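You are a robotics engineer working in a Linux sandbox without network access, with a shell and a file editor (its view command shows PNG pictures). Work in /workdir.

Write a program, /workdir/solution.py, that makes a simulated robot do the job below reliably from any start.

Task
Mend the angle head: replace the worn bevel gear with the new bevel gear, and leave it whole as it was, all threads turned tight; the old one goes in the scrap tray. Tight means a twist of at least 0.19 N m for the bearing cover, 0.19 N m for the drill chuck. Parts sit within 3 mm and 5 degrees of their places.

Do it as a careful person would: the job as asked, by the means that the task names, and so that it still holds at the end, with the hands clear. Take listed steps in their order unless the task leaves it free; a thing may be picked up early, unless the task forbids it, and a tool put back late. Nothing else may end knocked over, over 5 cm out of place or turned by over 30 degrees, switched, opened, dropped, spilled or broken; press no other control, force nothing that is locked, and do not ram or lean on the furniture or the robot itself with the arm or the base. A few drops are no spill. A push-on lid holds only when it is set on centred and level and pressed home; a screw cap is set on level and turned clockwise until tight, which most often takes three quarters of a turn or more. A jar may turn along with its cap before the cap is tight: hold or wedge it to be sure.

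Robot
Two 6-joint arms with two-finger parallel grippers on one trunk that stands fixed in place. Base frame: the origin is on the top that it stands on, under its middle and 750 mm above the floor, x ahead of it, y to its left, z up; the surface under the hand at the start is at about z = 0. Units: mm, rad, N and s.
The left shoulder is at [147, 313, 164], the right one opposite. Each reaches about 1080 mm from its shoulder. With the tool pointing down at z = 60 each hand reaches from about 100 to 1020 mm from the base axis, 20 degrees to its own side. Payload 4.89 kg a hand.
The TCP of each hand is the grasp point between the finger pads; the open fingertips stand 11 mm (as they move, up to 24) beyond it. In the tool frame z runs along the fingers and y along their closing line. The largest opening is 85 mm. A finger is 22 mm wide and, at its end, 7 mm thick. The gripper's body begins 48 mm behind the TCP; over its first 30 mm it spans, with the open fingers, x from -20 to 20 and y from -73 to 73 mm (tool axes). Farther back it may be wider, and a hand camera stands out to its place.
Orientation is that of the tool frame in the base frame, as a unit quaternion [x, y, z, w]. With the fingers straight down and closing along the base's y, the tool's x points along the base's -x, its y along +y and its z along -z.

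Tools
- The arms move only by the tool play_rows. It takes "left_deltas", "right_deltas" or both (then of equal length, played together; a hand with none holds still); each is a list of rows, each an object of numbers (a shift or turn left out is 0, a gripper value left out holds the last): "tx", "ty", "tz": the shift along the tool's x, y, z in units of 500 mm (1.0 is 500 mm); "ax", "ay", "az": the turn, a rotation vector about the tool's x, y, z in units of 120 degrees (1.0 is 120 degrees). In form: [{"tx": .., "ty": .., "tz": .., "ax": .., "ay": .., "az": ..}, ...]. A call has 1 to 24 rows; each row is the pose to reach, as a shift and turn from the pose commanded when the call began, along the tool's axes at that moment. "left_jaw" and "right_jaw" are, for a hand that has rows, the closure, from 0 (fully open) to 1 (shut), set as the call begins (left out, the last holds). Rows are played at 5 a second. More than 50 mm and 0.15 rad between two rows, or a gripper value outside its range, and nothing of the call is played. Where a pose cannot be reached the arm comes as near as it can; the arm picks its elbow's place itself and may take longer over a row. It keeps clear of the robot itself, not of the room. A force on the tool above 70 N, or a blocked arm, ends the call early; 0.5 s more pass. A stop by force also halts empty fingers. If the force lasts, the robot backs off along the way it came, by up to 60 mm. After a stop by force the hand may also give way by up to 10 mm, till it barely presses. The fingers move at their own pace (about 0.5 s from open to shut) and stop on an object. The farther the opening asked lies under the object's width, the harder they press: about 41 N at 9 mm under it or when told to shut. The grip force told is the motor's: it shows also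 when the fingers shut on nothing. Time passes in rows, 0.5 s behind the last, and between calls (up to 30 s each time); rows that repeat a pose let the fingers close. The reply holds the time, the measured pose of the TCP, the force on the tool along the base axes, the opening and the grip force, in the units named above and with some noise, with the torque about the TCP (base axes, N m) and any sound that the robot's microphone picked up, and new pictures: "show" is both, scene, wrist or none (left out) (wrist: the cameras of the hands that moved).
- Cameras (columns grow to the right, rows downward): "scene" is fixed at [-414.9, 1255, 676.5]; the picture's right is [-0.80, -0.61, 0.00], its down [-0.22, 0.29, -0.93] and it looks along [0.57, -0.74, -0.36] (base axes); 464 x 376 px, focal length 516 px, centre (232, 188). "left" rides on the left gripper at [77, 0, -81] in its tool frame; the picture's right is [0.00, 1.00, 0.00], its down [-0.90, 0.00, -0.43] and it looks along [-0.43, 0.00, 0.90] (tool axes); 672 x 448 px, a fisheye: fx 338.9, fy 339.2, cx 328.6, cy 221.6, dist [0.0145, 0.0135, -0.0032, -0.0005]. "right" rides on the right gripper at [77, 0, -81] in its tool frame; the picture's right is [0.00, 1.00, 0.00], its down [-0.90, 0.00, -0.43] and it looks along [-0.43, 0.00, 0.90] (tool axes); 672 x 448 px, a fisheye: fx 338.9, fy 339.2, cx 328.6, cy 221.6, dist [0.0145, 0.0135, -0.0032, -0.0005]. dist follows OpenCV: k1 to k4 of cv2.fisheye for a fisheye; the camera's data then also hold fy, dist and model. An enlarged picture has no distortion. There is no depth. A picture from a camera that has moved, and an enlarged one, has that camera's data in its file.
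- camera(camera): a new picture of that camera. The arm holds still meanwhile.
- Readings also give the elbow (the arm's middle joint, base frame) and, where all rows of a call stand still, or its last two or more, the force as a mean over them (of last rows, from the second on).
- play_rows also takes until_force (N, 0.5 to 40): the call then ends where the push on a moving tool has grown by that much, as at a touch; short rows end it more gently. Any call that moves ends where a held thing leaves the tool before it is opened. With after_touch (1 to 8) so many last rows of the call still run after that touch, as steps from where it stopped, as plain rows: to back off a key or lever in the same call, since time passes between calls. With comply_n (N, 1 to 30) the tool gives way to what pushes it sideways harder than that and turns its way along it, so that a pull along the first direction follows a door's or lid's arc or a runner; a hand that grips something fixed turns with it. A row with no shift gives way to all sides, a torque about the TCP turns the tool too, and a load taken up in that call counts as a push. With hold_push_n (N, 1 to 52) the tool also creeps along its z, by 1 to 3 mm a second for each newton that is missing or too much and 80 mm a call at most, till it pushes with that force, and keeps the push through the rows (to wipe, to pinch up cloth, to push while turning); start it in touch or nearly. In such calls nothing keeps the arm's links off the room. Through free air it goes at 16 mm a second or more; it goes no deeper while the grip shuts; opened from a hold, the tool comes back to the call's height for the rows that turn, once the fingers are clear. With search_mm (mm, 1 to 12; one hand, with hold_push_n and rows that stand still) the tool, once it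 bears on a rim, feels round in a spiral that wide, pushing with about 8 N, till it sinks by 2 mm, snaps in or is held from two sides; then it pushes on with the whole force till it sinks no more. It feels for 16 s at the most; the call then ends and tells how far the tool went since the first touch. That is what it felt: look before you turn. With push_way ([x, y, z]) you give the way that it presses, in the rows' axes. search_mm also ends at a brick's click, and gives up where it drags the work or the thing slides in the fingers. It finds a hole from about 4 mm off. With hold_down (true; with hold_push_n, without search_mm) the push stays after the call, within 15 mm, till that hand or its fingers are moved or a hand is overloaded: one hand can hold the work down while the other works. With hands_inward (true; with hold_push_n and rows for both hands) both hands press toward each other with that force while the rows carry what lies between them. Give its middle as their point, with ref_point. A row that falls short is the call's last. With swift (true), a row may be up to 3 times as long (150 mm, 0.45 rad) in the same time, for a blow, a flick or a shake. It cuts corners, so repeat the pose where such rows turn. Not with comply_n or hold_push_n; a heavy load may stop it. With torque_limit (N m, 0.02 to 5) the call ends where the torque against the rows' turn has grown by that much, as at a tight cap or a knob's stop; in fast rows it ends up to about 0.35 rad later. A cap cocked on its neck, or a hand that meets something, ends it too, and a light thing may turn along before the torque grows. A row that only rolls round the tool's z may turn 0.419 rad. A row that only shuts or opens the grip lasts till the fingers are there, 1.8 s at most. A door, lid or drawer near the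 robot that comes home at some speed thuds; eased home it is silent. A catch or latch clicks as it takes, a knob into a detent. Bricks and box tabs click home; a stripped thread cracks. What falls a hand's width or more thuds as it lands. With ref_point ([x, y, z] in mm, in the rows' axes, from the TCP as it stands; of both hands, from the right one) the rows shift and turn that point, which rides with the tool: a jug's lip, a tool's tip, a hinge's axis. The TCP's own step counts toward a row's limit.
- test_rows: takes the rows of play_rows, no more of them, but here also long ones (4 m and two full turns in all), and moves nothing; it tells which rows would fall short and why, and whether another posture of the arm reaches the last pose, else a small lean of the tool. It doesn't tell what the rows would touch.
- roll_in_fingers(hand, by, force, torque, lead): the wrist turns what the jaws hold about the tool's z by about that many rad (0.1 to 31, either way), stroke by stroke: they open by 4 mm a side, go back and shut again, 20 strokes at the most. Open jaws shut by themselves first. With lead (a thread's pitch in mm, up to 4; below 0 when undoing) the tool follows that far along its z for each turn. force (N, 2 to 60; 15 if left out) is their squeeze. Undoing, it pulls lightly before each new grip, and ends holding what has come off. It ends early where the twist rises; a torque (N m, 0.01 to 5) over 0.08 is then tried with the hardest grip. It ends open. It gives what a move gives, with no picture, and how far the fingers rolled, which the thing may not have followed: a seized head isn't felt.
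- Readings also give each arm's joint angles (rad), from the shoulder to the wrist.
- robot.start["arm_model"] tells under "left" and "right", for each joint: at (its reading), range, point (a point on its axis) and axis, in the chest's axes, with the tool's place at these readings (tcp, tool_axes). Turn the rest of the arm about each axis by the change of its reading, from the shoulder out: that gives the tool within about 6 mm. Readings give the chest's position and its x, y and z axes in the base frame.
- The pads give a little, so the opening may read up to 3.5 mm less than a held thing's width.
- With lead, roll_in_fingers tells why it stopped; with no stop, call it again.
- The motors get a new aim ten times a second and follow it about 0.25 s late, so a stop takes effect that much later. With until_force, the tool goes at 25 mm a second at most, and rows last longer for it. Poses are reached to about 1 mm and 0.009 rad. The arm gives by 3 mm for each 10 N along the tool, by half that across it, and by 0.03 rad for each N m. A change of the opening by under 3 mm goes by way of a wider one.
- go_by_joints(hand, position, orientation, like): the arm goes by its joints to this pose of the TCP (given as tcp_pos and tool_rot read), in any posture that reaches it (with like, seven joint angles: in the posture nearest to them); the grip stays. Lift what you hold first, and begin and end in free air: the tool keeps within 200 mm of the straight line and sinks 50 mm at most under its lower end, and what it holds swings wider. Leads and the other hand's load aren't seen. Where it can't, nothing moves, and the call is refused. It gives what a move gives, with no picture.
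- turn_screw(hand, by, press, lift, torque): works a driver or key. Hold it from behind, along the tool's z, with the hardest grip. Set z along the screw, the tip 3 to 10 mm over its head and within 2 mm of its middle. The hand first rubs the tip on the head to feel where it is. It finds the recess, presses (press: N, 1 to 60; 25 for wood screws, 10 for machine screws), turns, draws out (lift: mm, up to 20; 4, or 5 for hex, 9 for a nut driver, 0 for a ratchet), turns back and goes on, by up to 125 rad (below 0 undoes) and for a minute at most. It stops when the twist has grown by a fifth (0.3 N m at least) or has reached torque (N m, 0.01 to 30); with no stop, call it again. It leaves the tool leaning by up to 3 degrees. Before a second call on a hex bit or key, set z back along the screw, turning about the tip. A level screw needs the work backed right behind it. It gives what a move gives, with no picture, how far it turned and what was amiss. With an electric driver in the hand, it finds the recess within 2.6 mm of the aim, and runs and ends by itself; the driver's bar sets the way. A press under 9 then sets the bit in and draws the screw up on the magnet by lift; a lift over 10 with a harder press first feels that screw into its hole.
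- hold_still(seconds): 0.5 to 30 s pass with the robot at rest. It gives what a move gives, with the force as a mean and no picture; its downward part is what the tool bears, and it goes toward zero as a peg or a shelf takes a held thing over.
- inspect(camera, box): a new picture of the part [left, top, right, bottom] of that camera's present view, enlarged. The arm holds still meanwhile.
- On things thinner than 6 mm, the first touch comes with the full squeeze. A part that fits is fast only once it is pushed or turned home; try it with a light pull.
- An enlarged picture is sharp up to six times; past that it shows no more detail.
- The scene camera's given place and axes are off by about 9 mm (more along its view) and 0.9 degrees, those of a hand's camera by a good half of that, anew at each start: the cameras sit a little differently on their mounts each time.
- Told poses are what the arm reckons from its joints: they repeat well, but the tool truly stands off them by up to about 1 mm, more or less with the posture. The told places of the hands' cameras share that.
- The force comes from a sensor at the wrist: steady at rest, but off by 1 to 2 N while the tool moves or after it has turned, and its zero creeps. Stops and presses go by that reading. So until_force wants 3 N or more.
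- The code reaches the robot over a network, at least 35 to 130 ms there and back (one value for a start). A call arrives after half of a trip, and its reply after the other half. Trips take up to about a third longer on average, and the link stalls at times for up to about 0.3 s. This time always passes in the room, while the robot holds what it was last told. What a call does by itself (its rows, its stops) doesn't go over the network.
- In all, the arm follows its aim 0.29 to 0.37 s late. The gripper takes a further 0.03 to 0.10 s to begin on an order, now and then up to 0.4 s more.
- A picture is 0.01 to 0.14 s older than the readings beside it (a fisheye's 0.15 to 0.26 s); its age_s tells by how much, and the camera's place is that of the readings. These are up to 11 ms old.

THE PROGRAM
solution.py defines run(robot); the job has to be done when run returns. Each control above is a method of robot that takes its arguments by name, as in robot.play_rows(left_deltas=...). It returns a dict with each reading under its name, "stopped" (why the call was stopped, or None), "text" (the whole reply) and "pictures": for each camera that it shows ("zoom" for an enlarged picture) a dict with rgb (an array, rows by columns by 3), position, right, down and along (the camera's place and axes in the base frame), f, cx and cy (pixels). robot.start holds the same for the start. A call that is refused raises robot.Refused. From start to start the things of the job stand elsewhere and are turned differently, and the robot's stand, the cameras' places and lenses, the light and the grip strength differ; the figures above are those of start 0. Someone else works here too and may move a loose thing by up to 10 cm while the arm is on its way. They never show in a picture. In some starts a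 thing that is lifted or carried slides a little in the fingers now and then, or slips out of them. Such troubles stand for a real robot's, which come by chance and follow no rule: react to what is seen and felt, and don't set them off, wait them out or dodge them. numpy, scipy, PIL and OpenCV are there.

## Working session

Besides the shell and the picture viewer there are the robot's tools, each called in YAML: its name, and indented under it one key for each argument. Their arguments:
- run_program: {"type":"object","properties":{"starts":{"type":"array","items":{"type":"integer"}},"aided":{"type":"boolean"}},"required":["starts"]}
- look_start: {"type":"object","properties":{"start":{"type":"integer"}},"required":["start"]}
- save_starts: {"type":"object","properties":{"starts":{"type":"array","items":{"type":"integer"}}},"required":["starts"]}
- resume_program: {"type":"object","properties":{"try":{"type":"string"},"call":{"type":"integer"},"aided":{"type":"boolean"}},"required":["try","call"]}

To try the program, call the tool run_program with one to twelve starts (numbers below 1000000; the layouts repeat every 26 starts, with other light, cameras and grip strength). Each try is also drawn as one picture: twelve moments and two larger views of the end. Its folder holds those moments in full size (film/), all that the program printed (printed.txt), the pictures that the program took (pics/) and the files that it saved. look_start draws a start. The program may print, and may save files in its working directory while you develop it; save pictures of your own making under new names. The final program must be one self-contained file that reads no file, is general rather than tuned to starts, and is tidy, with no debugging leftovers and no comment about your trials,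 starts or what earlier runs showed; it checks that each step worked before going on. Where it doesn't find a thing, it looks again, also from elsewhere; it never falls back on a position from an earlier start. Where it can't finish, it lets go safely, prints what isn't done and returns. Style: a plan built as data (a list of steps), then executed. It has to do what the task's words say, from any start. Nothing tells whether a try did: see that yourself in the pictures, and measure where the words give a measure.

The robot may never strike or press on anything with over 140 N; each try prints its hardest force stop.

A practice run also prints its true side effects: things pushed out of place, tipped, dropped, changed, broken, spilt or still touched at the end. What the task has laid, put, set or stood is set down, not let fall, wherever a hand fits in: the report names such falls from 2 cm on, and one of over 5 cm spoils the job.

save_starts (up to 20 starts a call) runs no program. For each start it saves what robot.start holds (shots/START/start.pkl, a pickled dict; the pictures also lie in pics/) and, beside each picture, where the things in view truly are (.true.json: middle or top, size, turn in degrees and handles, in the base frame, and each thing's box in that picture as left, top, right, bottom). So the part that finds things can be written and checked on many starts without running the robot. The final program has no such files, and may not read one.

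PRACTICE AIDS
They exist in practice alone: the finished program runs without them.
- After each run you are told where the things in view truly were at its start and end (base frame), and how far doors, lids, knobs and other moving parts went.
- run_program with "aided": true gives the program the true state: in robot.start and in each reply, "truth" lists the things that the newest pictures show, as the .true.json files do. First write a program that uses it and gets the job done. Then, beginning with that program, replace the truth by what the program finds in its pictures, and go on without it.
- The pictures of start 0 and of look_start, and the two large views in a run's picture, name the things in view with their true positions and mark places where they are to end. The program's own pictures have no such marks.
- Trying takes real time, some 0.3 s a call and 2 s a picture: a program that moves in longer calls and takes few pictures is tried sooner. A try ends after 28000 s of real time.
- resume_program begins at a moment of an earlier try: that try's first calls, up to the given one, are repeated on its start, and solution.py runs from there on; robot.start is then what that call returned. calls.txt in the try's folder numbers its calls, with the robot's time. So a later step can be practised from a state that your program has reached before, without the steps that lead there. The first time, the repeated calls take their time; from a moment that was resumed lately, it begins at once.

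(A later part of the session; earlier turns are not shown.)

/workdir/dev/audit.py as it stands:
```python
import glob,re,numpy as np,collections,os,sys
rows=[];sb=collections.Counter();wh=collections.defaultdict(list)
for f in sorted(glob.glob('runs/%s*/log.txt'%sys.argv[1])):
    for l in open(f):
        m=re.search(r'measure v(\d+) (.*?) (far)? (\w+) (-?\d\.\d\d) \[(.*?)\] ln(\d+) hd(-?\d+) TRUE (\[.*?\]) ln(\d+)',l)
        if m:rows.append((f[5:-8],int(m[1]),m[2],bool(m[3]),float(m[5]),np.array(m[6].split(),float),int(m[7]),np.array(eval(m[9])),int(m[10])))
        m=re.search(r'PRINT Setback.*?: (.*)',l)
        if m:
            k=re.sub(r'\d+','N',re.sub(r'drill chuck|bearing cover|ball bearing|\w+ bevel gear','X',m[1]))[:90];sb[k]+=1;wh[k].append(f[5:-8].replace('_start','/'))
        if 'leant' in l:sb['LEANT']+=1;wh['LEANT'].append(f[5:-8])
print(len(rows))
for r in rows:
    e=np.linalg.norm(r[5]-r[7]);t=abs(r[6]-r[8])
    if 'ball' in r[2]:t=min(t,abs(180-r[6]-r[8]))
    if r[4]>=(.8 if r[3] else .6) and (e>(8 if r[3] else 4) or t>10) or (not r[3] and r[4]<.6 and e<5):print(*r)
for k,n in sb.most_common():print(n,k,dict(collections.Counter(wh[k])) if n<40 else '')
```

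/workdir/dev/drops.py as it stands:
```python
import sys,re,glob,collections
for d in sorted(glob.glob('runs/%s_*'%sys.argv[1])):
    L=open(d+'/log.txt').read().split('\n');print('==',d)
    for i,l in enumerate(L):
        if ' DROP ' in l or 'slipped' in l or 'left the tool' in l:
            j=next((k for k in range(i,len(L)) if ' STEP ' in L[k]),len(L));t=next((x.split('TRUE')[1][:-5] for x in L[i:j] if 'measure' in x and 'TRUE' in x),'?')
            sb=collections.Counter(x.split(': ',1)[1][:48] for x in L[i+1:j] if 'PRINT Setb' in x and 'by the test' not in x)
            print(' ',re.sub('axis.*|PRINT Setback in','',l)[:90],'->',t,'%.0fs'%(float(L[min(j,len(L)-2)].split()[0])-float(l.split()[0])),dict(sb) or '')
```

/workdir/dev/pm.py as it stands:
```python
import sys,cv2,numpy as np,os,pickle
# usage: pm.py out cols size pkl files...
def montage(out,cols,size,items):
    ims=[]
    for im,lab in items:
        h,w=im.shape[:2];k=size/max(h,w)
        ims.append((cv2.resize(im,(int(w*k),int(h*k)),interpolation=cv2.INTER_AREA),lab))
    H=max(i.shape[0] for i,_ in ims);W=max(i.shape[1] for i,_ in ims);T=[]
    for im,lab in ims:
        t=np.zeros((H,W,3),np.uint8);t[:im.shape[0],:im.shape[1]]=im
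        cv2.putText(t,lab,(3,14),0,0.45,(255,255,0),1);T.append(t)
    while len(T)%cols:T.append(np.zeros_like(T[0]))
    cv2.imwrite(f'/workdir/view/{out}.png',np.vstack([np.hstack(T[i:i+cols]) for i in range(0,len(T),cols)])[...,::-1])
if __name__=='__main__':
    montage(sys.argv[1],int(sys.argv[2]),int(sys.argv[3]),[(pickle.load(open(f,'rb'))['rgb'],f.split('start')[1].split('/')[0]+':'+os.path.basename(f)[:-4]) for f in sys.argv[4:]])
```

View /workdir/view/a.png

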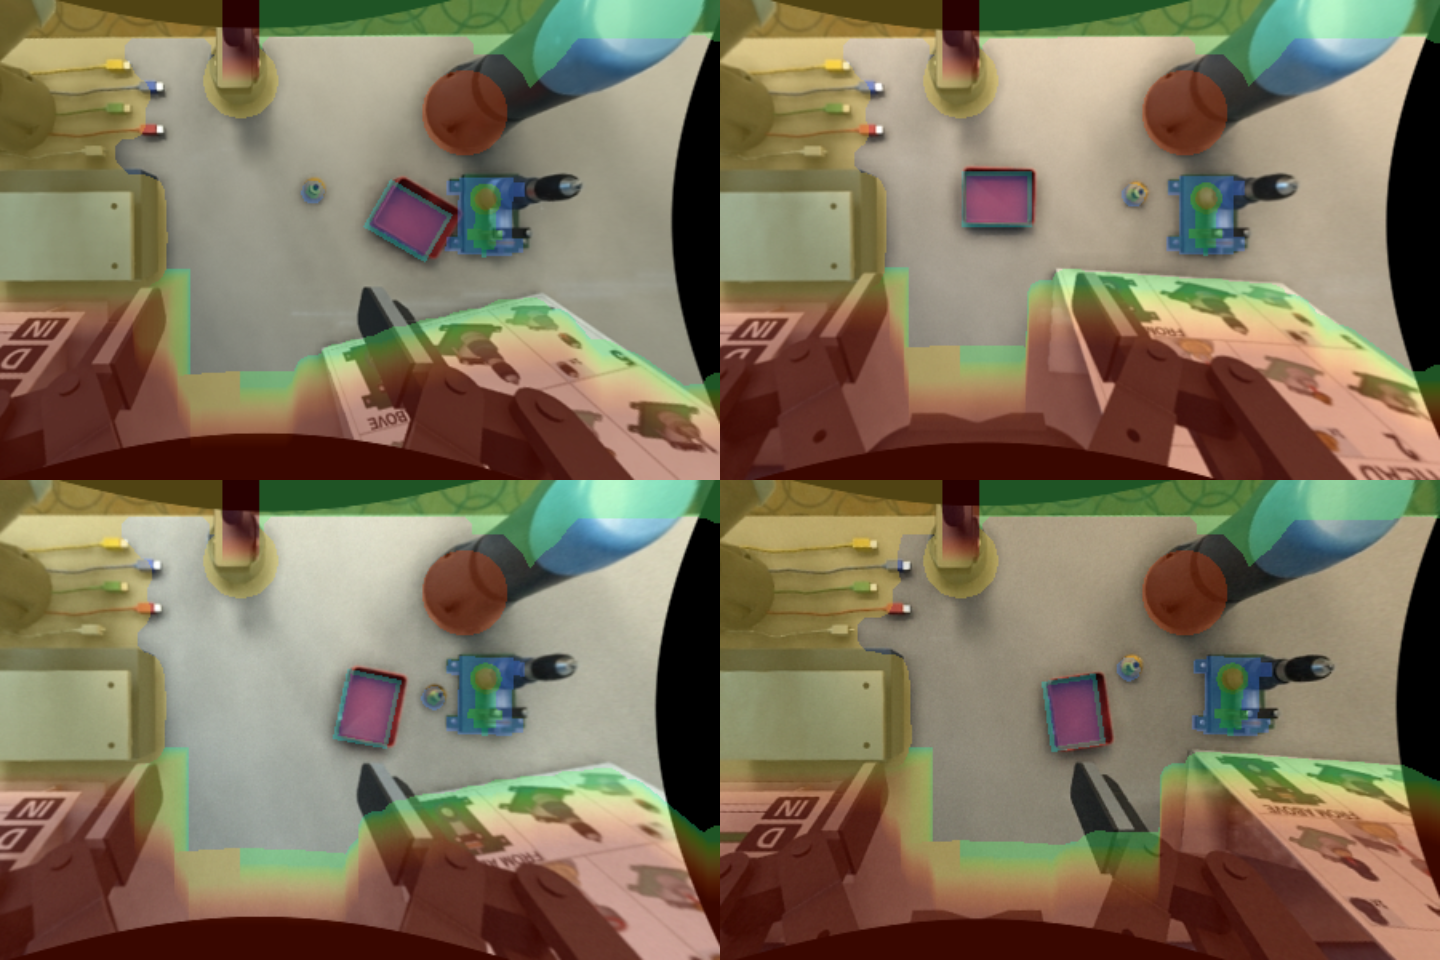

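run_program:
  starts: [555,364,369,371,368,372,374,375,376,377,378,380]
  aided: true

```text
start 555: the program ran to its end; ended at 659 s after 425 calls; force stops 0; side effects: none; picture: runs/037_start555/film.png
truly, at the start (base frame, mm): new bevel gear middle [259.0, 362.0, 12.0], turned 55.0 degrees; bearing cover middle [222.0, 460.0, 66.0], turned -90.0 degrees; drill chuck middle [222.0, 460.0, 116.0], turned -90.0 degrees; head scrap top [278.0, 240.0, 4.0], turned -11.0 degrees; leaflet middle [514.0, 499.0, 133.0], turned -80.0 degrees; scrap tray middle [278.0, 240.0, 14.0], turned -11.0 degrees
truly, at the end (base frame, mm): new bevel gear middle [222.0, 460.0, 58.0], turned 69.0 degrees; bearing cover middle [222.0, 460.0, 66.0], turned 81.0 degrees; drill chuck middle [222.0, 460.0, 116.0], turned -60.0 degrees; worn bevel gear middle [290.0, 239.0, 16.0], turned -105.0 degrees; head scrap top [278.0, 242.0, 4.0], turned -12.0 degrees; scrap tray middle [278.0, 242.0, 14.0], turned -12.0 degrees
Done: the new gear is in, the head is closed tight and the worn gear i

start 364: the program ran to its end; ended at 759 s after 518 calls; force stops 0; side effects: none; picture: runs/037_start364/film.png
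truly, at the start (base frame, mm): new bevel gear middle [216.0, 325.0, 12.0], turned 1.0 degrees; bearing cover middle [222.0, 460.0, 66.0], turned -90.0 degrees; drill chuck middle [222.0, 460.0, 116.0], turned -90.0 degrees; head scrap top [222.0, 70.0, 4.0], turned -92.0 degrees; leaflet middle [465.0, 379.0, 133.0], turned -94.0 degrees
truly, at the end (base frame, mm): new bevel gear middle [222.0, 460.0, 58.0], turned 2.0 degrees; bearing cover middle [222.0, 460.0, 66.0], turned -69.0 degrees; drill chuck middle [222.0, 460.0, 116.0], turned -96.0 degrees; worn bevel gear middle [223.0, 56.0, 16.0], turned -37.0 degrees; head scrap top [222.0, 70.0, 4.0], turned -92.0 degrees; leaflet middle [465.0, 379.0, 133.0], turned -94.0 degrees; scrap tray middle [222.0, 70.0, 14.0], turned -92.0 degrees
Done: the new gear is in, the head is closed tight and the worn gear i

start 369: the program ran to its end; ended at 870 s after 598 calls; force stops 1, the hardest at 70 N; side effects: none; picture: runs/037_start369/film.png
truly, at the start (base frame, mm): new bevel gear middle [261.0, 153.0, 12.0], turned 180.0 degrees; bearing cover middle [222.0, 360.0, 66.0], turned -90.0 degrees; drill chuck middle [222.0, 360.0, 116.0], turned -90.0 degrees; head scrap top [120.0, 137.0, 4.0], turned -85.0 degrees; leaflet middle [490.0, 418.0, 133.0], turned -83.0 degrees; scrap tray middle [120.0, 137.0, 14.0], turned -85.0 degrees
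truly, at the end (base frame, mm): new bevel gear middle [222.0, 360.0, 58.0], turned 147.0 degrees; bearing cover middle [222.0, 360.0, 66.0], turned -48.0 degrees; drill chuck middle [222.0, 360.0, 116.0], turned 149.0 degrees; worn bevel gear middle [116.0, 129.0, 16.0], turned -62.0 degrees; head scrap top [118.0, 136.0, 4.0], turned -83.0 degrees; scrap tray middle [118.0, 136.0, 14.0], turned -83.0 degrees; leaflet middle [490.0, 418.0, 133.0], turned -83.0 degrees
Done: the new gear is in, the head is closed tight and the worn gear i

start 371: the program ran to its end; ended at 639 s after 425 calls; force stops 0; side effects: none; picture: runs/037_start371/film.png
truly, at the start (base frame, mm): new bevel gear middle [221.0, 196.0, 12.0], turned 66.0 degrees; bearing cover middle [222.0, 360.0, 66.0], turned -90.0 degrees; drill chuck middle [222.0, 360.0, 116.0], turned -90.0 degrees; head scrap top [222.0, -30.0, 4.0], turned -92.0 degrees; leaflet middle [535.0, 394.0, 133.0], turned -108.0 degrees; scrap tray middle [222.0, -30.0, 14.0], turned -92.0 degrees
truly, at the end (base frame, mm): new bevel gear middle [222.0, 360.0, 58.0], turned -28.0 degrees; bearing cover middle [222.0, 360.0, 66.0], turned 23.0 degrees; drill chuck middle [222.0, 360.0, 116.0], turned -36.0 degrees; worn bevel gear middle [224.0, 5.0, 16.0], turned -112.0 degrees; head scrap top [222.0, -30.0, 4.0], turned -92.0 degrees; scrap tray middle [222.0, -30.0, 14.0], turned -92.0 degrees; leaflet middle [535.0, 394.0, 133.0], turned -108.0 degrees
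Done: the new gear is in, the head is closed tight and the worn gear i

start 368: the program ran to its end; ended at 952 s after 654 calls; force stops 0; side effects: none; picture: runs/037_start368/film.png
truly, at the start (base frame, mm): new bevel gear middle [239.0, 190.0, 12.0], turned 90.0 degrees; bearing cover middle [222.0, 460.0, 66.0], turned -90.0 degrees; drill chuck middle [222.0, 460.0, 116.0], turned -90.0 degrees; head scrap top [111.0, 259.0, 4.0], turned 93.0 degrees; leaflet middle [533.0, 379.0, 133.0], turned -104.0 degrees
truly, at the end (base frame, mm): new bevel gear middle [222.0, 460.0, 58.0], turned 128.0 degrees; bearing cover middle [222.0, 460.0, 66.0], turned -67.0 degrees; drill chuck middle [222.0, 460.0, 116.0], turned -21.0 degrees; worn bevel gear middle [106.0, 273.0, 16.0], turned -138.0 degrees; head scrap top [110.0, 259.0, 4.0], turned 94.0 degrees; leaflet middle [533.0, 379.0, 133.0], turned -104.0 degrees; scrap tray middle [110.0, 259.0, 14.0], turned 94.0 degrees
Done: the new gear is in, the head is closed tight and the worn gear i

start 372: the program ran to its end; ended at 927 s after 609 calls; force stops 0; side effects: none; picture: runs/037_start372/film.png
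truly, at the start (base frame, mm): new bevel gear middle [207.0, 136.0, 12.0], turned -110.0 degrees; bearing cover middle [222.0, 460.0, 66.0], turned -90.0 degrees; drill chuck middle [222.0, 460.0, 116.0], turned -90.0 degrees; head scrap top [262.0, 315.0, 4.0], turned 59.0 degrees; leaflet middle [546.0, 377.0, 133.0], turned -76.0 degrees
truly, at the end (base frame, mm): new bevel gear middle [222.0, 460.0, 58.0], turned -103.0 degrees; bearing cover middle [222.0, 460.0, 66.0], turned 157.0 degrees; drill chuck middle [222.0, 460.0, 116.0], turned -11.0 degrees; worn bevel gear middle [260.0, 273.0, 19.0], turned -163.0 degrees; head scrap top [276.0, 286.0, 4.0], turned 47.0 degrees; scrap tray middle [276.0, 286.0, 14.0], turned 47.0 degrees; leaflet middle [546.0, 377.0, 133.0], turned -76.0 degrees
Done: the new gear is in, the head is closed tight and the worn gear i

start 374: the program ran to its end; ended at 898 s after 624 calls; force stops 0; side effects: none; picture: runs/037_start374/film.png
truly, at the start (base frame, mm): new bevel gear middle [192.0, 204.0, 12.0], turned -12.0 degrees; bearing cover middle [222.0, 360.0, 66.0], turned -90.0 degrees; drill chuck middle [222.0, 360.0, 116.0], turned -90.0 degrees; head scrap top [222.0, -30.0, 4.0], turned -92.0 degrees; leaflet middle [507.0, 429.0, 133.0], turned -82.0 degrees; scrap tray middle [222.0, -30.0, 14.0], turned -92.0 degrees
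truly, at the end (base frame, mm): new bevel gear middle [222.0, 360.0, 58.0], turned 4.0 degrees; bearing cover middle [222.0, 360.0, 66.0], turned -12.0 degrees; drill chuck middle [222.0, 360.0, 116.0], turned 176.0 degrees; worn bevel gear middle [224.0, -22.0, 16.0], turned -120.0 degrees; head scrap top [222.0, -30.0, 4.0], turned -92.0 degrees; scrap tray middle [222.0, -30.0, 14.0], turned -92.0 degrees; leaflet middle [507.0, 429.0, 133.0], turned -82.0 degrees
Done: the new gear is in, the head is closed tight and the worn gear i

start 375: the program ran to its end; ended at 852 s after 575 calls; force stops 0; side effects: none; picture: runs/037_start375/film.png
truly, at the start (base frame, mm): new bevel gear middle [360.0, 312.0, 12.0], turned -177.0 degrees; bearing cover middle [222.0, 460.0, 66.0], turned -90.0 degrees; drill chuck middle [222.0, 460.0, 116.0], turned -90.0 degrees; head scrap top [166.0, 102.0, 4.0], turned -90.0 degrees; leaflet middle [509.0, 428.0, 133.0], turned -93.0 degrees
truly, at the end (base frame, mm): new bevel gear middle [222.0, 460.0, 58.0], turned -20.0 degrees; bearing cover middle [222.0, 460.0, 66.0], turned -47.0 degrees; drill chuck middle [222.0, 460.0, 116.0], turned -5.0 degrees; worn bevel gear middle [165.0, 84.0, 16.0], turned -75.0 degrees; head scrap top [166.0, 102.0, 4.0], turned -90.0 degrees; scrap tray middle [166.0, 102.0, 14.0], turned -90.0 degrees; leaflet middle [509.0, 428.0, 133.0], turned -93.0 degrees
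Done: the new gear is in, the head is closed tight and the worn gear i

start 376: the program ran to its end; ended at 616 s after 402 calls; force stops 0; side effects: none; picture: runs/037_start376/film.png
truly, at the start (base frame, mm): new bevel gear middle [261.0, 250.0, 12.0], turned 3.0 degrees; bearing cover middle [222.0, 460.0, 66.0], turned -90.0 degrees; drill chuck middle [222.0, 460.0, 116.0], turned -90.0 degrees; leaflet middle [480.0, 494.0, 133.0], turned -80.0 degrees
truly, at the end (base frame, mm): new bevel gear middle [222.0, 460.0, 58.0], turned 22.0 degrees; bearing cover middle [222.0, 460.0, 66.0], turned -73.0 degrees; drill chuck middle [222.0, 460.0, 116.0], turned -53.0 degrees; worn bevel gear middle [95.0, 198.0, 16.0], turned -90.0 degrees; head scrap top [100.0, 202.0, 4.0], turned 21.0 degrees; scrap tray middle [100.0, 202.0, 14.0], turned 21.0 degrees
Done: the new gear is in, the head is closed tight and the worn gear i

start 377: the program ran to its end; ended at 761 s after 498 calls; force stops 0; side effects: none; picture: runs/037_start377/film.png
truly, at the start (base frame, mm): new bevel gear middle [197.0, 89.0, 12.0], turned 121.0 degrees; bearing cover middle [222.0, 360.0, 66.0], turned -90.0 degrees; drill chuck middle [222.0, 360.0, 116.0], turned -90.0 degrees; head scrap top [130.0, 244.0, 4.0], turned -89.0 degrees; leaflet middle [546.0, 372.0, 133.0], turned -98.0 degrees; scrap tray middle [130.0, 244.0, 14.0], turned -89.0 degrees
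truly, at the end (base frame, mm): new bevel gear middle [222.0, 360.0, 58.0], turned -98.0 degrees; bearing cover middle [222.0, 360.0, 66.0], turned 25.0 degrees; drill chuck middle [222.0, 360.0, 116.0], turned 57.0 degrees; worn bevel gear middle [127.0, 224.0, 16.0], turned -95.0 degrees; head scrap top [126.0, 243.0, 4.0], turned -90.0 degrees; scrap tray middle [126.0, 243.0, 14.0], turned -90.0 degrees; leaflet middle [546.0, 372.0, 133.0], turned -98.0 degrees
Done: the new gear is in, the head is closed tight and the worn gear i

start 378: the program ran to its end; ended at 1282 s after 771 calls; force stops 0; side effects: none; picture: runs/037_start378/film.png
truly, at the start (base frame, mm): new bevel gear middle [203.0, 316.0, 12.0], turned -1.0 degrees; bearing cover middle [222.0, 510.0, 66.0], turned -90.0 degrees; drill chuck middle [222.0, 510.0, 116.0], turned -90.0 degrees; head scrap top [286.0, 216.0, 4.0], turned 8.0 degrees; leaflet middle [470.0, 629.0, 133.0], turned -94.0 degrees
truly, at the end (base frame, mm): new bevel gear middle [222.0, 510.0, 58.0], turned -1.0 degrees; bearing cover middle [222.0, 510.0, 66.0], turned -49.0 degrees; drill chuck middle [222.0, 510.0, 116.0], turned -84.0 degrees; worn bevel gear middle [286.0, 216.0, 16.0], turned -92.0 degrees; head scrap top [286.0, 216.0, 4.0], turned 8.0 degrees; scrap tray middle [286.0, 216.0, 14.0], turned 8.0 degrees
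Done: the new gear is in, the head is closed tight and the worn gear i

start 380: the program ran to its end; ended at 811 s after 528 calls; force stops 0; side effects: none; picture: runs/037_start380/film.png
truly, at the start (base frame, mm): new bevel gear middle [288.0, 339.0, 12.0], turned 74.0 degrees; bearing cover middle [222.0, 460.0, 66.0], turned -90.0 degrees; drill chuck middle [222.0, 460.0, 116.0], turned -90.0 degrees; head scrap top [242.0, 195.0, 4.0], turned -58.0 degrees; leaflet middle [511.0, 515.0, 133.0], turned -76.0 degrees; scrap tray middle [242.0, 195.0, 14.0], turned -58.0 degrees
truly, at the end (base frame, mm): new bevel gear middle [222.0, 460.0, 58.0], turned -102.0 degrees; bearing cover middle [222.0, 460.0, 66.0], turned 124.0 degrees; drill chuck middle [222.0, 460.0, 116.0], turned -57.0 degrees; worn bevel gear middle [244.0, 191.0, 16.0], turned -105.0 degrees; head scrap top [242.0, 195.0, 4.0], turned -58.0 degrees; scrap tray middle [242.0, 195.0, 14.0], turned -58.0 degrees
Done: the new gear is in, the head is closed tight and the worn gear i
```

```bash
cd /workdir; python3 dev/audit.py 037; python3 dev/drops.py 037 | tail -80
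```

```text
640
037_start364 35 worn bevel gear True 0.86 [242.  218.8  11.5] 180 [242. 218.  12.] 0
037_start368 110 drill chuck False 0.53 [185.  291.8  20.6] 91 [184. 292.  18.] 90
037_start369 45 new bevel gear True 0.81 [203.1 284.   15.9] 140 [200. 282.  16.] 19
037_start369 49 new bevel gear False 0.96 [223.9 220.4   7.8] 0 [224. 220.  12.] 0
037_start369 50 new bevel gear False 0.91 [224.5 221.7   7.8] 0 [224. 220.  12.] 0
037_start369 98 worn bevel gear True 0.84 [116.  127.6  15.5] 0 [116. 129.  16.] 180
037_start372 41 worn bevel gear False 0.58 [226.4 350.4  16. ] 125 [226. 352.  15.] 125
037_start374 17 drill chuck False 0.44 [ 34.  312.1  19.2] 91 [ 37. 313.  18.] 90
037_start374 20 drill chuck False 0.33 [ 34.8 310.   19.6] 91 [ 38. 311.  18.] 90
037_start374 26 drill chuck False 0.59 [161.9 225.7  18.8] 90 [164. 225.  19.] 90
037_start377 36 worn bevel gear True 0.84 [226.6 258.1  11.5] 180 [227. 259.  12.] 0
037_start378 64 bearing cover True 0.8 [224.5 520.   76.5] 27 [228. 509.  85.] 27
037_start380 75 bearing cover True 0.82 [254.7 324.6  19.9] 169 [253. 326.  21.] 180
037_start380 95 worn bevel gear True 0.86 [243.2 191.3  15.5] 180 [244. 191.  16.] 0
51 dropped by the test 
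7 stopped in row N (right hand): the held thing left the tool; the commanded pose is now the {'037/368': 2, '037/372': 1, '037/374': 3, '037/378': 1}
3 the X is no longer where it was {'037/368': 1, '037/374': 2}
3 the fingers didn't close on the X {'037/372': 2, '037/375': 1}
2 the X slipped out of the fingers {'037/364': 1, '037/374': 1}
1 the X doesn't go down the spindle {'037/368': 1}
1 stopped in row N (right hand): the force on the tool passed its limit at N N (the readings {'037/369': 1}
== runs/037_start364
  283.8 c176 DROP ball bearing from [232.8 391.8  57.1]  ->  [241.0, 399.0, 12.0] ln155 36s 
  345.3 c220 DROP worn bevel gear from [222.2 205.1  51.3]  ->  [242.0, 218.0, 12.0] ln0 39s 
  401.0 c263 DROP new bevel gear from [251.3 376.2  20. ]  ->  [258.0, 382.0, 12.0] ln0 33s 
  455.7 c306 DROP ball bearing from [241.  351.4  19.3]  ->  [254.0, 372.0, 6.0] ln180 32s 
  601.7 c411 DROP drill chuck from [289.5 279.4  45. ]  ->  [279.0, 288.0, 28.0] ln0 54s {'the drill chuck slipped out of the fingers': 1}
  622.7 c428  'put the drill chuck on the spindle': the drill chuck slipped out of the finge ->  [279.0, 288.0, 28.0] ln0 33s 
== runs/037_start368
  142.3 c94 DROP drill chuck from [232.3 419.4 102.7]  ->  [381.0, 300.0, 19.0] ln90 79s 
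  318.4 c204 DROP bearing cover from [299.6 268.1  25. ]  ->  [295.0, 265.0, 21.0] ln0 6s 
  370.7 c248 DROP worn bevel gear from [195.2 293.5  29. ]  ->  [191.0, 296.0, 18.0] ln33 80s 
  467.8 c313 DROP new bevel gear from [223.  427.8 108.4]  ->  [315.0, 316.0, 12.0] ln0 33s 
  547.1 c376  'put the bearing cover on the spindle': stopped in row 7 (right hand): the hel ->  [363.0, 259.0, 21.0] ln0 94s {"the bearing cover doesn't go down the spindle": 1, 'stopped in row 8 (right hand): the held thing le': 1}
  610.9 c422  'put the bearing cover on the spindle': stopped in row 8 (right hand): the hel ->  [325.0, 203.0, 21.0] ln0 30s 
  720.4 c502 DROP drill chuck from [243.6 378.4  48.5]  ->  [184.0, 292.0, 18.0] ln90 149s {'the drill chuck is no longer where it was': 1}
== runs/037_start369
  147.9 c95 DROP drill chuck from [227.6 337.1 115.4]  ->  [270.0, 225.0, 19.0] ln90 42s 
  338.4 c221 DROP worn bevel gear from [198.6 307.4  80.2]  ->  [197.0, 255.0, 12.0] ln180 50s 
  405.8 c270 DROP new bevel gear from [200.7 280.3  34.9]  ->  [200.0, 282.0, 16.0] ln19 96s {'stopped in row 1 (right hand): the force on the ': 1}
  520.0 c351 DROP ball bearing from [241.5  79.6  19.6]  ->  [243.0, 79.0, 6.0] ln0 29s 
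  674.4 c459 DROP drill chuck from [235.2 339.2 115.8]  ->  [184.0, 201.0, 18.0] ln90 102s 
== runs/037_start371
  145.8 c91 DROP drill chuck from [219.8 351.2 116. ]  ->  [261.0, 280.0, 18.0] ln90 38s 
  306.0 c192 DROP ball bearing from [188.4 145.7  19.9]  ->  [188.0, 145.0, 6.0] ln0 6s 
  334.6 c214 DROP worn bevel gear from [223.2   6.9  45.3]  ->  [224.0, 5.0, 16.0] ln0 5s 
  359.8 c236 DROP new bevel gear from [221.5 312.6  91.3]  ->  [335.0, 193.0, 12.0] ln0 38s 
== runs/037_start372
  250.7 c153 DROP bearing cover from [240.9 428.8 116.5]  ->  [226.0, 350.0, 24.0] ln107 94s {"the fingers didn't close on the bearing cover": 1}
  398.2 c256 DROP worn bevel gear from [250.8 354.7  44.8]  ->  [226.0, 352.0, 15.0] ln125 72s 
  487.6 c320 DROP new bevel gear from [212.  240.3  45. ]  ->  [183.0, 209.0, 12.0] ln180 91s 
  598.8 c380  'put the ball bearing on the spindle': stopped in row 8 (right hand): the held ->  [219.0, 223.0, 6.0] ln0 55s {"the fingers didn't close on the ball bearing": 1}
  671.9 c439 DROP bearing cover from [247.   67.6  24.7]  ->  [246.0, 69.0, 21.0] ln0 30s 
  789.6 c520 DROP drill chuck from [373.7 290.3  45.9]  ->  [374.0, 291.0, 28.0] ln0 30s 
== runs/037_start374
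  153.7 c95 DROP drill chuck from [228.8 343.1 116. ]  ->  [37.0, 313.0, 18.0] ln90 150s {'the drill chuck is no longer where it was': 2, 'stopped in row 3 (right hand): the held thing le': 1, 'the drill chuck slipped out of the fingers': 1, 'stopped in row 8 (right hand): the held thing le': 1}
  199.9 c124  'take the drill chuck off and stand it aside': stopped in row 3 (right hand):  ->  [0.0, 292.0, 19.0] ln90 104s {'the drill chuck slipped out of the fingers': 1, 'the drill chuck is no longer where it was': 1, 'stopped in row 8 (right hand): the held thing le': 1}
  226.9 c142  'take the drill chuck off and stand it aside': the drill chuck slipped out of  ->  [164.0, 225.0, 19.0] ln90 77s {'the drill chuck is no longer where it was': 1, 'stopped in row 8 (right hand): the held thing le': 1}
  269.6 c172  'take the drill chuck off and stand it aside': stopped in row 8 (right hand):  ->  [191.0, 256.0, 19.0] ln90 35s 
  484.8 c321 DROP new bevel gear from [198.1 238.6  20.1]  ->  [199.0, 239.0, 12.0] ln0 28s 
  529.2 c357  'put the ball bearing on the spindle': stopped in row 1 (right hand): the held ->  [252.0, 249.0, 6.0] ln0 54s 
  551.1 c376 DROP ball bearing from [244.4 274.8  30. ]  ->  [246.0, 276.0, 6.0] ln0 32s 
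  604.2 c421 DROP bearing cover from [216.  257.2  23.3]  ->  [222.0, 260.0, 23.0] ln5 36s 
  725.2 c502 DROP drill chuck from [234.3 316.7 102.8]  ->  [275.0, 89.0, 19.0] ln90 63s 
== runs/037_start375
  299.5 c186 DROP ball bearing from [314.4 380.2  42. ]  ->  [323.0, 367.0, 6.0] ln0 6s 
  370.8 c241 DROP new bevel gear from [295.6 378.3  28.7]  ->  [267.0, 383.0, 12.0] ln0 27s 
  466.4 c321 DROP bearing cover from [245.9 404.9  88.6]  ->  [245.0, 372.0, 24.0] ln107 108s 
  670.7 c449 DROP drill chuck from [249.7 335.1  45.9]  ->  [230.0, 369.0, 19.0] ln90 84s 
== runs/037_start376
  154.7 c94 DROP drill chuck from [248.1 359.8  45.1]  ->  [246.0, 359.0, 28.0] ln0 6s 
  291.7 c178 DROP ball bearing from [241.4 181.6  20.2]  ->  [241.0, 182.0, 6.0] ln0 7s 
== runs/037_start377
  150.2 c91 DROP drill chuck from [237.2 303.4  84.6]  ->  [236.0, 183.0, 19.0] ln90 41s 
  350.2 c216 DROP worn bevel gear from [188.8 311.2  74.1]  ->  [227.0, 259.0, 12.0] ln0 59s 
  427.0 c268 DROP new bevel gear from [217.6 314.2  98.9]  ->  [197.0, 111.0, 12.0] ln0 35s 
  484.3 c310 DROP ball bearing from [238.4 350.5 115.3]  ->  [255.0, 295.0, 6.0] ln0 36s 
== runs/037_start378
  275.2 c146 DROP drill chuck from [256.3 418.1  47.4]  ->  [261.0, 418.0, 28.0] ln0 6s 
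  466.4 c244 DROP bearing cover from [316.7 365.   24.3]  ->  [313.0, 367.0, 21.0] ln0 6s 
  522.4 c284  'have the worn bevel gear in the scrap tray': stopped in row 1 (right hand): t ->  [222.0, 510.0, 58.0] ln0 67s 
  549.7 c304 DROP worn bevel gear from [248.8 388.3  65.7]  ->  [245.0, 382.0, 12.0] ln0 40s 
  638.3 c369 DROP ball bearing from [240.7 344.4  20.3]  ->  [241.0, 346.0, 6.0] ln0 28s 
  691.8 c411 DROP bearing cover from [231.2 508.9 115.8]  ->  [228.0, 509.0, 85.0] ln27 142s 
  1009.4 c600 DROP drill chuck from [241.1 463.3  93.7]  ->  [241.0, 463.0, 38.0] ln0 66s 
== runs/037_start380
  287.4 c175 DROP ball bearing from [379.9 187.6  19.7]  ->  [377.0, 190.0, 6.0] ln0 6s 
  344.0 c220 DROP new bevel gear from [235.3 435.1 116. ]  ->  [222.0, 290.0, 12.0] ln0 37s 
  403.4 c265 DROP ball bearing from [231.7 458.7 116.4]  ->  [413.0, 323.0, 6.0] ln180 51s 
  474.8 c315 DROP bearing cover from [254.4 405.6  87.8]  ->  [253.0, 326.0, 21.0] ln180 139s 
== runs/037_start555
  260.6 c153 DROP bearing cover from [257.4 219.1  45. ]  ->  [259.0, 269.0, 29.0] ln107 52s 
  333.4 c197 DROP ball bearing from [236.9 402.4  77.2]  ->  [213.0, 321.0, 6.0] ln0 6s 
```

```bash
cd /workdir && grep -B22 -A32 "PRINT Setback.*force on the tool passed" runs/037_start369/moves.txt | cut -c1-230; echo; grep -B14 -A12 "PRINT Setback.*go down" runs/037_start368/moves.txt | cut -c1-230; python3 - <<'E'
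import sys; sys.path.insert(0,'/workdir/dev')
from off import *
fs=sorted(glob.glob('runs/037_start369/o04[4-9]*')+glob.glob('runs/037_start369/o05[0-2]*'))
montage('a',4,400,[(cv2.imread(f)[...,::-1].copy(),f[-14:]) for f in fs])
E
```

```text
443.4 c286 measure v47 new bevel gear  loc 0.90 [200.4 283.4  13.2] ln23 hd-108 TRUE [200.0, 282.0, 16.0] ln19 2.0s
443.4 c286 hold 21.5 39.5 [197.8 275.4  38.8] hd-1.89 tl0.05 -> [225.  222.   11.5] ln0 hd87 [226.  223.8  38.4] hd-2.09 tl0.35 0.3s
446.7 c288 1 [197.7 274.9  86.6] hd-1.89 tl0.05 F [0.0, -0.6, -0.6] T [0.09, 0.03, 0.0] w 39.9 0.1 
449.6 c289 11 [198.1 275.3  38.9] hd-1.89 tl0.05 F [-0.4, -0.1, 0.5] T [0.0, -0.06, 0.0] w 39.9 0.0 
450.6 c290 1 [198.1 275.3  39.1] hd-1.89 tl0.05 F [-0.2, -0.4, 0.7] T [0.02, -0.02, 0.01] w 21.3 35.9 
452.1 c291 4 [197.8 275.1  46.6] hd-1.89 tl0.05 F [-0.1, 0.2, -1.2] T [-0.03, -0.02, -0.02] w 21.3 35.2 
453.2 c292 2 [197.5 275.9  71.4] hd-1.89 tl0.05 F [-0.1, 0.1, -1.6] T [-0.01, 0.0, 0.0] w 21.3 36.5 
455.0 c294 5 [226.7 224.1  58.5] hd-2.09 tl0.35 F [0.9, 0.5, -0.9] T [-0.03, 0.08, -0.03] w 21.3 35.5 
455.0 c295 inhand v48 new bevel gear 0.89 [-1.1  0.2 -1.3] [-0.  -0.9  0. ] [226.4 223.2  30.3] ln1 hd58 TRUE [225.0, 222.0, 35.0] ln4
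456.2 c296 1 [224.7 222.9  59.7] hd-2.09 tl0.33 F [1.1, 0.6, -0.9] T [-0.05, 0.11, -0.03] w 21.3 35.6 
457.5 c297 3 [225.  222.6  53.5] hd-2.09 tl0.33 F [-0.7, 0.2, -0.3] T [0.01, -0.09, 0.05] w 21.3 35.8 
460.3 c298 13 [224.8 222.3  36. ] hd-2.09 tl0.33 F [-0.1, -0.1, 0.0] T [0.04, -0.02, -0.03] w 21.3 36.2 stopped in row 11 (right hand): the force on the tool changed by as much as was asked; the
461.6 c299 2 [224.8 222.3  36. ] hd-2.09 tl0.33 F [0.0, -0.2, 0.0] T [0.03, -0.02, -0.02] w 39.6 0.0 
463.1 c300 4 [224.8 222.3  88.7] hd-2.09 tl0.33 F [0.1, -0.7, -0.4] T [0.08, 0.0, -0.05] w 39.6 0.1 
463.1 c301 measure v49 new bevel gear  loc 0.96 [223.9 220.4   7.8] ln0 hd13 TRUE [224.0, 220.0, 12.0] ln0 0.1s
463.1 c301 hold 21.5 39.5 [223.9 220.5  32.3] hd-2.12 tl0.00 -> [222.1 360.   57.5] ln0 hd0 [222.1 360.   82.1] hd-1.83 tl0.00 0.1s
464.8 c303 3 [223.9 220.6  86.9] hd-2.12 tl0.00 F [0.1, 0.2, -0.6] T [-0.03, -0.02, -0.03] w 39.6 0.1 
464.8 c304 measure v50 new bevel gear  loc 0.91 [224.5 221.7   7.8] ln0 hd22 TRUE [224.0, 220.0, 12.0] ln0 0.1s
464.8 c304 hold 21.5 39.5 [224.6 221.7  32.3] hd-1.98 tl0.00 -> [222.1 360.   57.5] ln0 hd0 [222.1 360.   82.1] hd-1.83 tl0.00 0.1s
466.3 c306 2 [224.1 222.1  86.4] hd-1.98 tl0.00 F [-0.1, -0.4, -0.8] T [0.05, -0.02, -0.04] w 39.6 0.1 
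469.4 c307 12 [224.9 221.6  31.8] hd-1.98 tl0.00 F [-0.2, -0.2, 0.7] T [0.05, -0.04, 0.01] w 39.6 0.1 
470.2 c308 1 [224.5 221.6  32.8] hd-1.98 tl0.00 F [-1.1, -2.2, 9.4] T [-0.1, 0.01, 0.02] w 21.3 0.2 stopped in row 1 (right hand): the force on the tool passed its limit at 70 N (the reading
470.2 c308 PRINT Setback in 'put the new bevel gear on the spindle': stopped in row 1 (right hand): the force on the tool passed its limit at 70 N (the readings are from after the stop); the commanded pose is now the measured one
471.3 c309 1 [224.5 221.6  32.6] hd-1.98 tl0.00 F [-0.5, 0.1, 0.5] T [-0.01, -0.05, 0.0] w 30.0 0.0 
472.8 c310 4 [225.  221.4  86.9] hd-1.98 tl0.00 F [-0.2, -0.1, -0.1] T [0.03, -0.02, 0.0] w 30.0 0.1 
476.6 c312 15 [309.9 169.4 380. ] hd3.14 tl0.44 F [0.6, 3.4, -1.3] T [-0.41, 0.01, 0.23] w 60.0 0.0 
476.6 c314 measure v52 new bevel gear far loc 0.96 [223.6 219.5  11.5] ln0 hd0 TRUE [224.0, 220.0, 12.0] ln0 0.1s
476.6 c314 hold 21.5 39.5 [223.6 219.5  36.1] hd-2.60 tl0.00 -> [222.1 360.   57.5] ln0 hd0 [222.1 360.   82.1] hd-1.83 tl0.00 0.1s
480.0 c316 10 [224.2 220.   86.7] hd-2.60 tl0.00 F [0.9, 2.1, 0.1] T [-0.27, 0.06, 0.03] w 39.9 0.0 
480.0 c317 measure v53 new bevel gear  loc 1.00 [223.4 219.5  11.5] ln0 hd0 TRUE [224.0, 220.0, 12.0] ln0 0.1s
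480.0 c317 hold 21.5 39.5 [223.4 219.5  36.1] hd-1.54 tl0.00 -> [222.1 360.   57.5] ln0 hd0 [222.1 360.   82.1] hd-1.83 tl0.00 0.1s
482.9 c319 9 [223.5 219.6  86. ] hd-1.54 tl0.00 F [-0.4, -1.0, 0.4] T [0.14, -0.01, 0.01] w 39.9 0.1 
482.9 c320 measure v54 new bevel gear  loc 0.99 [223.5 218.6  11.5] ln0 hd0 TRUE [224.0, 220.0, 12.0] ln0 0.1s
482.9 c320 hold 21.5 39.5 [223.5 218.6  36.1] hd-1.50 tl0.00 -> [222.1 360.   57.5] ln0 hd0 [222.1 360.   82.1] hd-1.83 tl0.00 0.1s
484.3 c322 1 [223.2 218.2  86.1] hd-1.50 tl0.00 F [-0.8, -1.4, 0.5] T [0.19, -0.06, 0.0] w 39.9 0.1 
487.4 c323 12 [223.6 218.7  36.2] hd-1.50 tl0.00 F [0.2, -0.5, 0.4] T [0.07, 0.03, -0.01] w 39.9 0.1 
488.4 c324 1 [223.5 218.7  36.4] hd-1.50 tl0.00 F [-0.2, -0.6, 0.6] T [0.07, 0.0, -0.02] w 21.6 35.7 
489.9 c325 4 [223.5 218.3  44.1] hd-1.50 tl0.00 F [-0.1, 0.2, -1.5] T [-0.03, -0.02, -0.01] w 21.6 36.0 
490.8 c326 1 [223.4 218.3  56.5] hd-1.50 tl0.00 F [0.0, 0.5, -1.6] T [-0.07, 0.0, 0.0] w 21.6 35.8 
493.2 c328 8 [221.7 360.1 155.7] hd-1.83 tl0.00 F [0.2, 0.7, -1.5] T [-0.08, -0.02, 0.03] w 21.6 35.2 
493.2 c329 inhand v55 new bevel gear 1.00 [-0.1 -0.   0.3] [ 0.   0.1 -0. ] [221.6 360.3 131.4] ln0 hd-66 TRUE [222.0, 361.0, 131.0] ln0
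494.6 c330 2 [222.1 360.2 142.6] hd-1.83 tl0.00 F [0.3, 1.0, -1.2] T [-0.15, 0.03, 0.02] w 21.6 35.7 
498.6 c331 16 [222.  359.1  82.4] hd-1.83 tl0.00 F [-0.1, -0.8, 0.0] T [-0.01, 0.02, 0.0] w 21.6 35.8 stopped in row 16 (right hand): the force on the tool changed by as much as was asked; the
499.9 c332 2 [222.8 359.7  82.3] hd-1.83 tl0.00 F [0.0, 0.2, -0.2] T [-0.04, -0.01, 0.0] w 39.6 0.1 
501.4 c333 4 [222.3 359.8 132.3] hd-1.83 tl0.00 F [0.2, 0.3, -1.0] T [-0.05, 0.03, -0.01] w 39.6 0.1 
501.4 c334 measure v56 new bevel gear  fit 0.94 [222.1 360.   57.5] ln0 hd0 TRUE [222.0, 360.0, 58.0] ln0 0.1s
501.4 c334 STEP put the ball bearing on the spindle
504.8 c336 12 [311.1 170.4 380.2] hd-3.14 tl0.44 F [1.0, 4.1, -1.4] T [-0.49, 0.04, 0.28] w 59.7 0.1 
504.8 c338 measure v58 ball bearing far loc 1.00 [243.7  65.7   6.2] ln0 hd0 TRUE [243.0, 66.0, 6.0] ln0 0.1s
504.8 c338 hold 30 48 [243.7  65.7  25.1] hd-2.09 tl0.00 -> [222.1 360.   75.2] ln0 hd0 [222.1 360.   94.1] hd-1.83 tl0.00 0.1s
508.6 c340 12 [244.5  65.4  85.4] hd-2.09 tl0.00 F [0.9, 0.8, -0.3] T [-0.11, 0.09, 0.01] w 47.7 0.1 
508.6 c341 measure v59 ball bearing  loc 1.00 [242.8  66.5   6.2] ln0 hd0 TRUE [243.0, 66.0, 6.0] ln0 0.1s
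508.6 c341 hold 30 48 [242.8  66.5  25.1] hd-2.07 tl0.00 -> [222.1 360.   75.2] ln0 hd0 [222.1 360.   94.1] hd-1.83 tl0.00 0.1s
509.9 c343 1 [242.9  66.   85.9] hd-2.07 tl0.00 F [0.4, 0.9, -0.4] T [-0.12, 0.01, -0.01] w 47.7 0.1 
513.3 c344 14 [242.9  67.1  25.4] hd-2.07 tl0.00 F [-0.4, -0.2, 0.2] T [0.04, -0.04, -0.01] w 47.7 0.0 

556.2 c385 measure v84 bearing cover  loc 0.95 [363.9 260.2  20.8] ln0 hd0 TRUE [363.0, 259.0, 21.0] ln0 0.1s
556.2 c385 hold 40 58 [364.  260.2  44.1] hd3.09 tl0.09 -> [222.6 460.1  70.2] ln0 hd-61 [222.6 460.1  93.5] hd-1.83 tl0.09 0.2s
557.5 c387 1 [364.3 259.8  87.8] hd3.09 tl0.09 F [1.0, 3.7, 0.7] T [-0.46, 0.2, 0.03] w 58.4 0.1 
560.2 c388 10 [364.4 259.7  44.1] hd3.09 tl0.09 F [-0.1, 0.0, 0.5] T [0.02, -0.02, 0.0] w 58.4 0.0 
561.2 c389 1 [364.4 259.7  44.2] hd3.09 tl0.09 F [0.1, 0.0, 0.6] T [0.02, 0.0, -0.01] w 39.6 34.8 
562.7 c390 4 [364.3 259.7  51.5] hd3.09 tl0.09 F [0.1, 0.4, -0.9] T [-0.06, 0.0, -0.01] w 39.6 34.7 
563.8 c391 2 [364.5 259.4  68.5] hd3.09 tl0.09 F [0.5, -0.1, -0.9] T [-0.01, 0.05, 0.0] w 39.6 34.3 
567.4 c393 14 [222.3 459.7 163.8] hd-1.83 tl0.09 F [-2.2, -4.1, -1.3] T [0.54, -0.36, -0.1] w 39.6 35.2 
567.4 c394 inhand v85 bearing cover 0.94 [ 1.   0.1 -5.9] [-0.  -0.4  0. ] [222.2 458.7 134.6] ln0 hd96 TRUE [222.0, 458.0, 134.0] ln0
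568.7 c395 2 [222.5 460.5 155.9] hd-1.84 tl0.10 F [-1.9, -3.4, -1.9] T [0.46, -0.31, -0.08] w 39.6 34.9 
572.2 c396 15 [223.  461.7 104.9] hd-1.83 tl0.10 F [-0.3, -0.2, 1.2] T [0.03, -0.06, 0.01] w 39.6 34.8 stopped in row 15 (right hand): the force on the tool changed by as much as was asked; the
576.3 c397 3 [223.  461.9 104.8] hd-1.83 tl0.09 F [0.4, -1.0, 1.2] T [0.06, 0.0, -0.02] w 39.6 34.9 stopped in row 3 (right hand): it sank and bears again, or is held from two sides; the com the right tool went since the first tou
576.3 c397 NOTE the right tool went since the first touch: [0.0, 0.2, -0.1]
577.8 c398 5 [223.  461.9 104.8] hd-1.83 tl0.09 F [0.2, 0.0, 0.7] T [-0.01, 0.0, -0.01] w 39.6 35.1 stopped in row 5 (right hand): the force on the tool changed by as much as was asked; the 
577.8 c398 PRINT Setback in 'put the bearing cover on the spindle': the bearing cover doesn't go down the spindle
581.9 c399 17 [223.1 462.  169.8] hd-1.83 tl0.09 F [-0.3, -0.2, -1.2] T [0.04, -0.05, -0.02] w 39.6 34.9 
582.8 c400 1 [223.  462.  169.7] hd-1.83 tl0.09 F [0.0, 0.1, -0.6] T [-0.01, 0.0, -0.02] w 39.6 34.8 
586.8 c402 16 [282.9 147.3  69.5] hd3.10 tl0.09 F [2.4, 3.8, 0.2] T [-0.49, 0.38, 0.02] w 39.6 35.3 
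588.1 c403 3 [282.9 147.1  64.1] hd3.10 tl0.09 F [-0.1, 0.7, -0.2] T [-0.11, -0.01, 0.0] w 39.6 34.5 
590.0 c404 13 [283.2 147.3  55.3] hd3.10 tl0.09 F [0.3, -0.1, 0.5] T [0.0, 0.05, 0.0] w 39.6 35.0 stopped in row 7 (right hand): the force on the tool changed by as much as was asked; the 
591.3 c405 2 [283.1 147.3  55.3] hd3.10 tl0.09 F [0.3, -0.3, 0.2] T [0.03, 0.04, 0.0] w 58.0 0.1 
592.5 c406 3 [283.1 147.2  87.1] hd3.10 tl0.09 F [-0.2, -0.5, -0.6] T [0.06, -0.04, -0.01] w 58.0 0.1 
593.4 c407 1 [283.2 147.2  87.2] hd3.10 tl0.09 F [-0.1, -0.8, -1.1] T [0.11, -0.03, 0.0] w 58.0 0.0 
596.2 c409 10 [309.7 169.9 381.2] hd3.13 tl0.43 F [-1.5, -1.4, -0.5] T [0.18, -0.17, -0.09] w 60.1 0.0 
596.2 c411 measure v87 bearing cover far loc 0.93 [281.8 148.9  20.8] ln0 hd0 TRUE [281.0, 147.0, 21.0] ln0 0.1s
596.2 c411 hold 40 58 [281.9 148.9  44.1] hd-2.08 tl0.09 -> [222.6 460.1  70.2] ln0 hd-61 [222.6 460.1  93.5] hd-1.83 tl0.09 0.2s
600.7 c413 16 [281.4 149.1  87.2] hd-2.07 tl0.09 F [-1.9, -3.0, -0.9] T [0.4, -0.29, -0.08] w 58.0 0.0 
```

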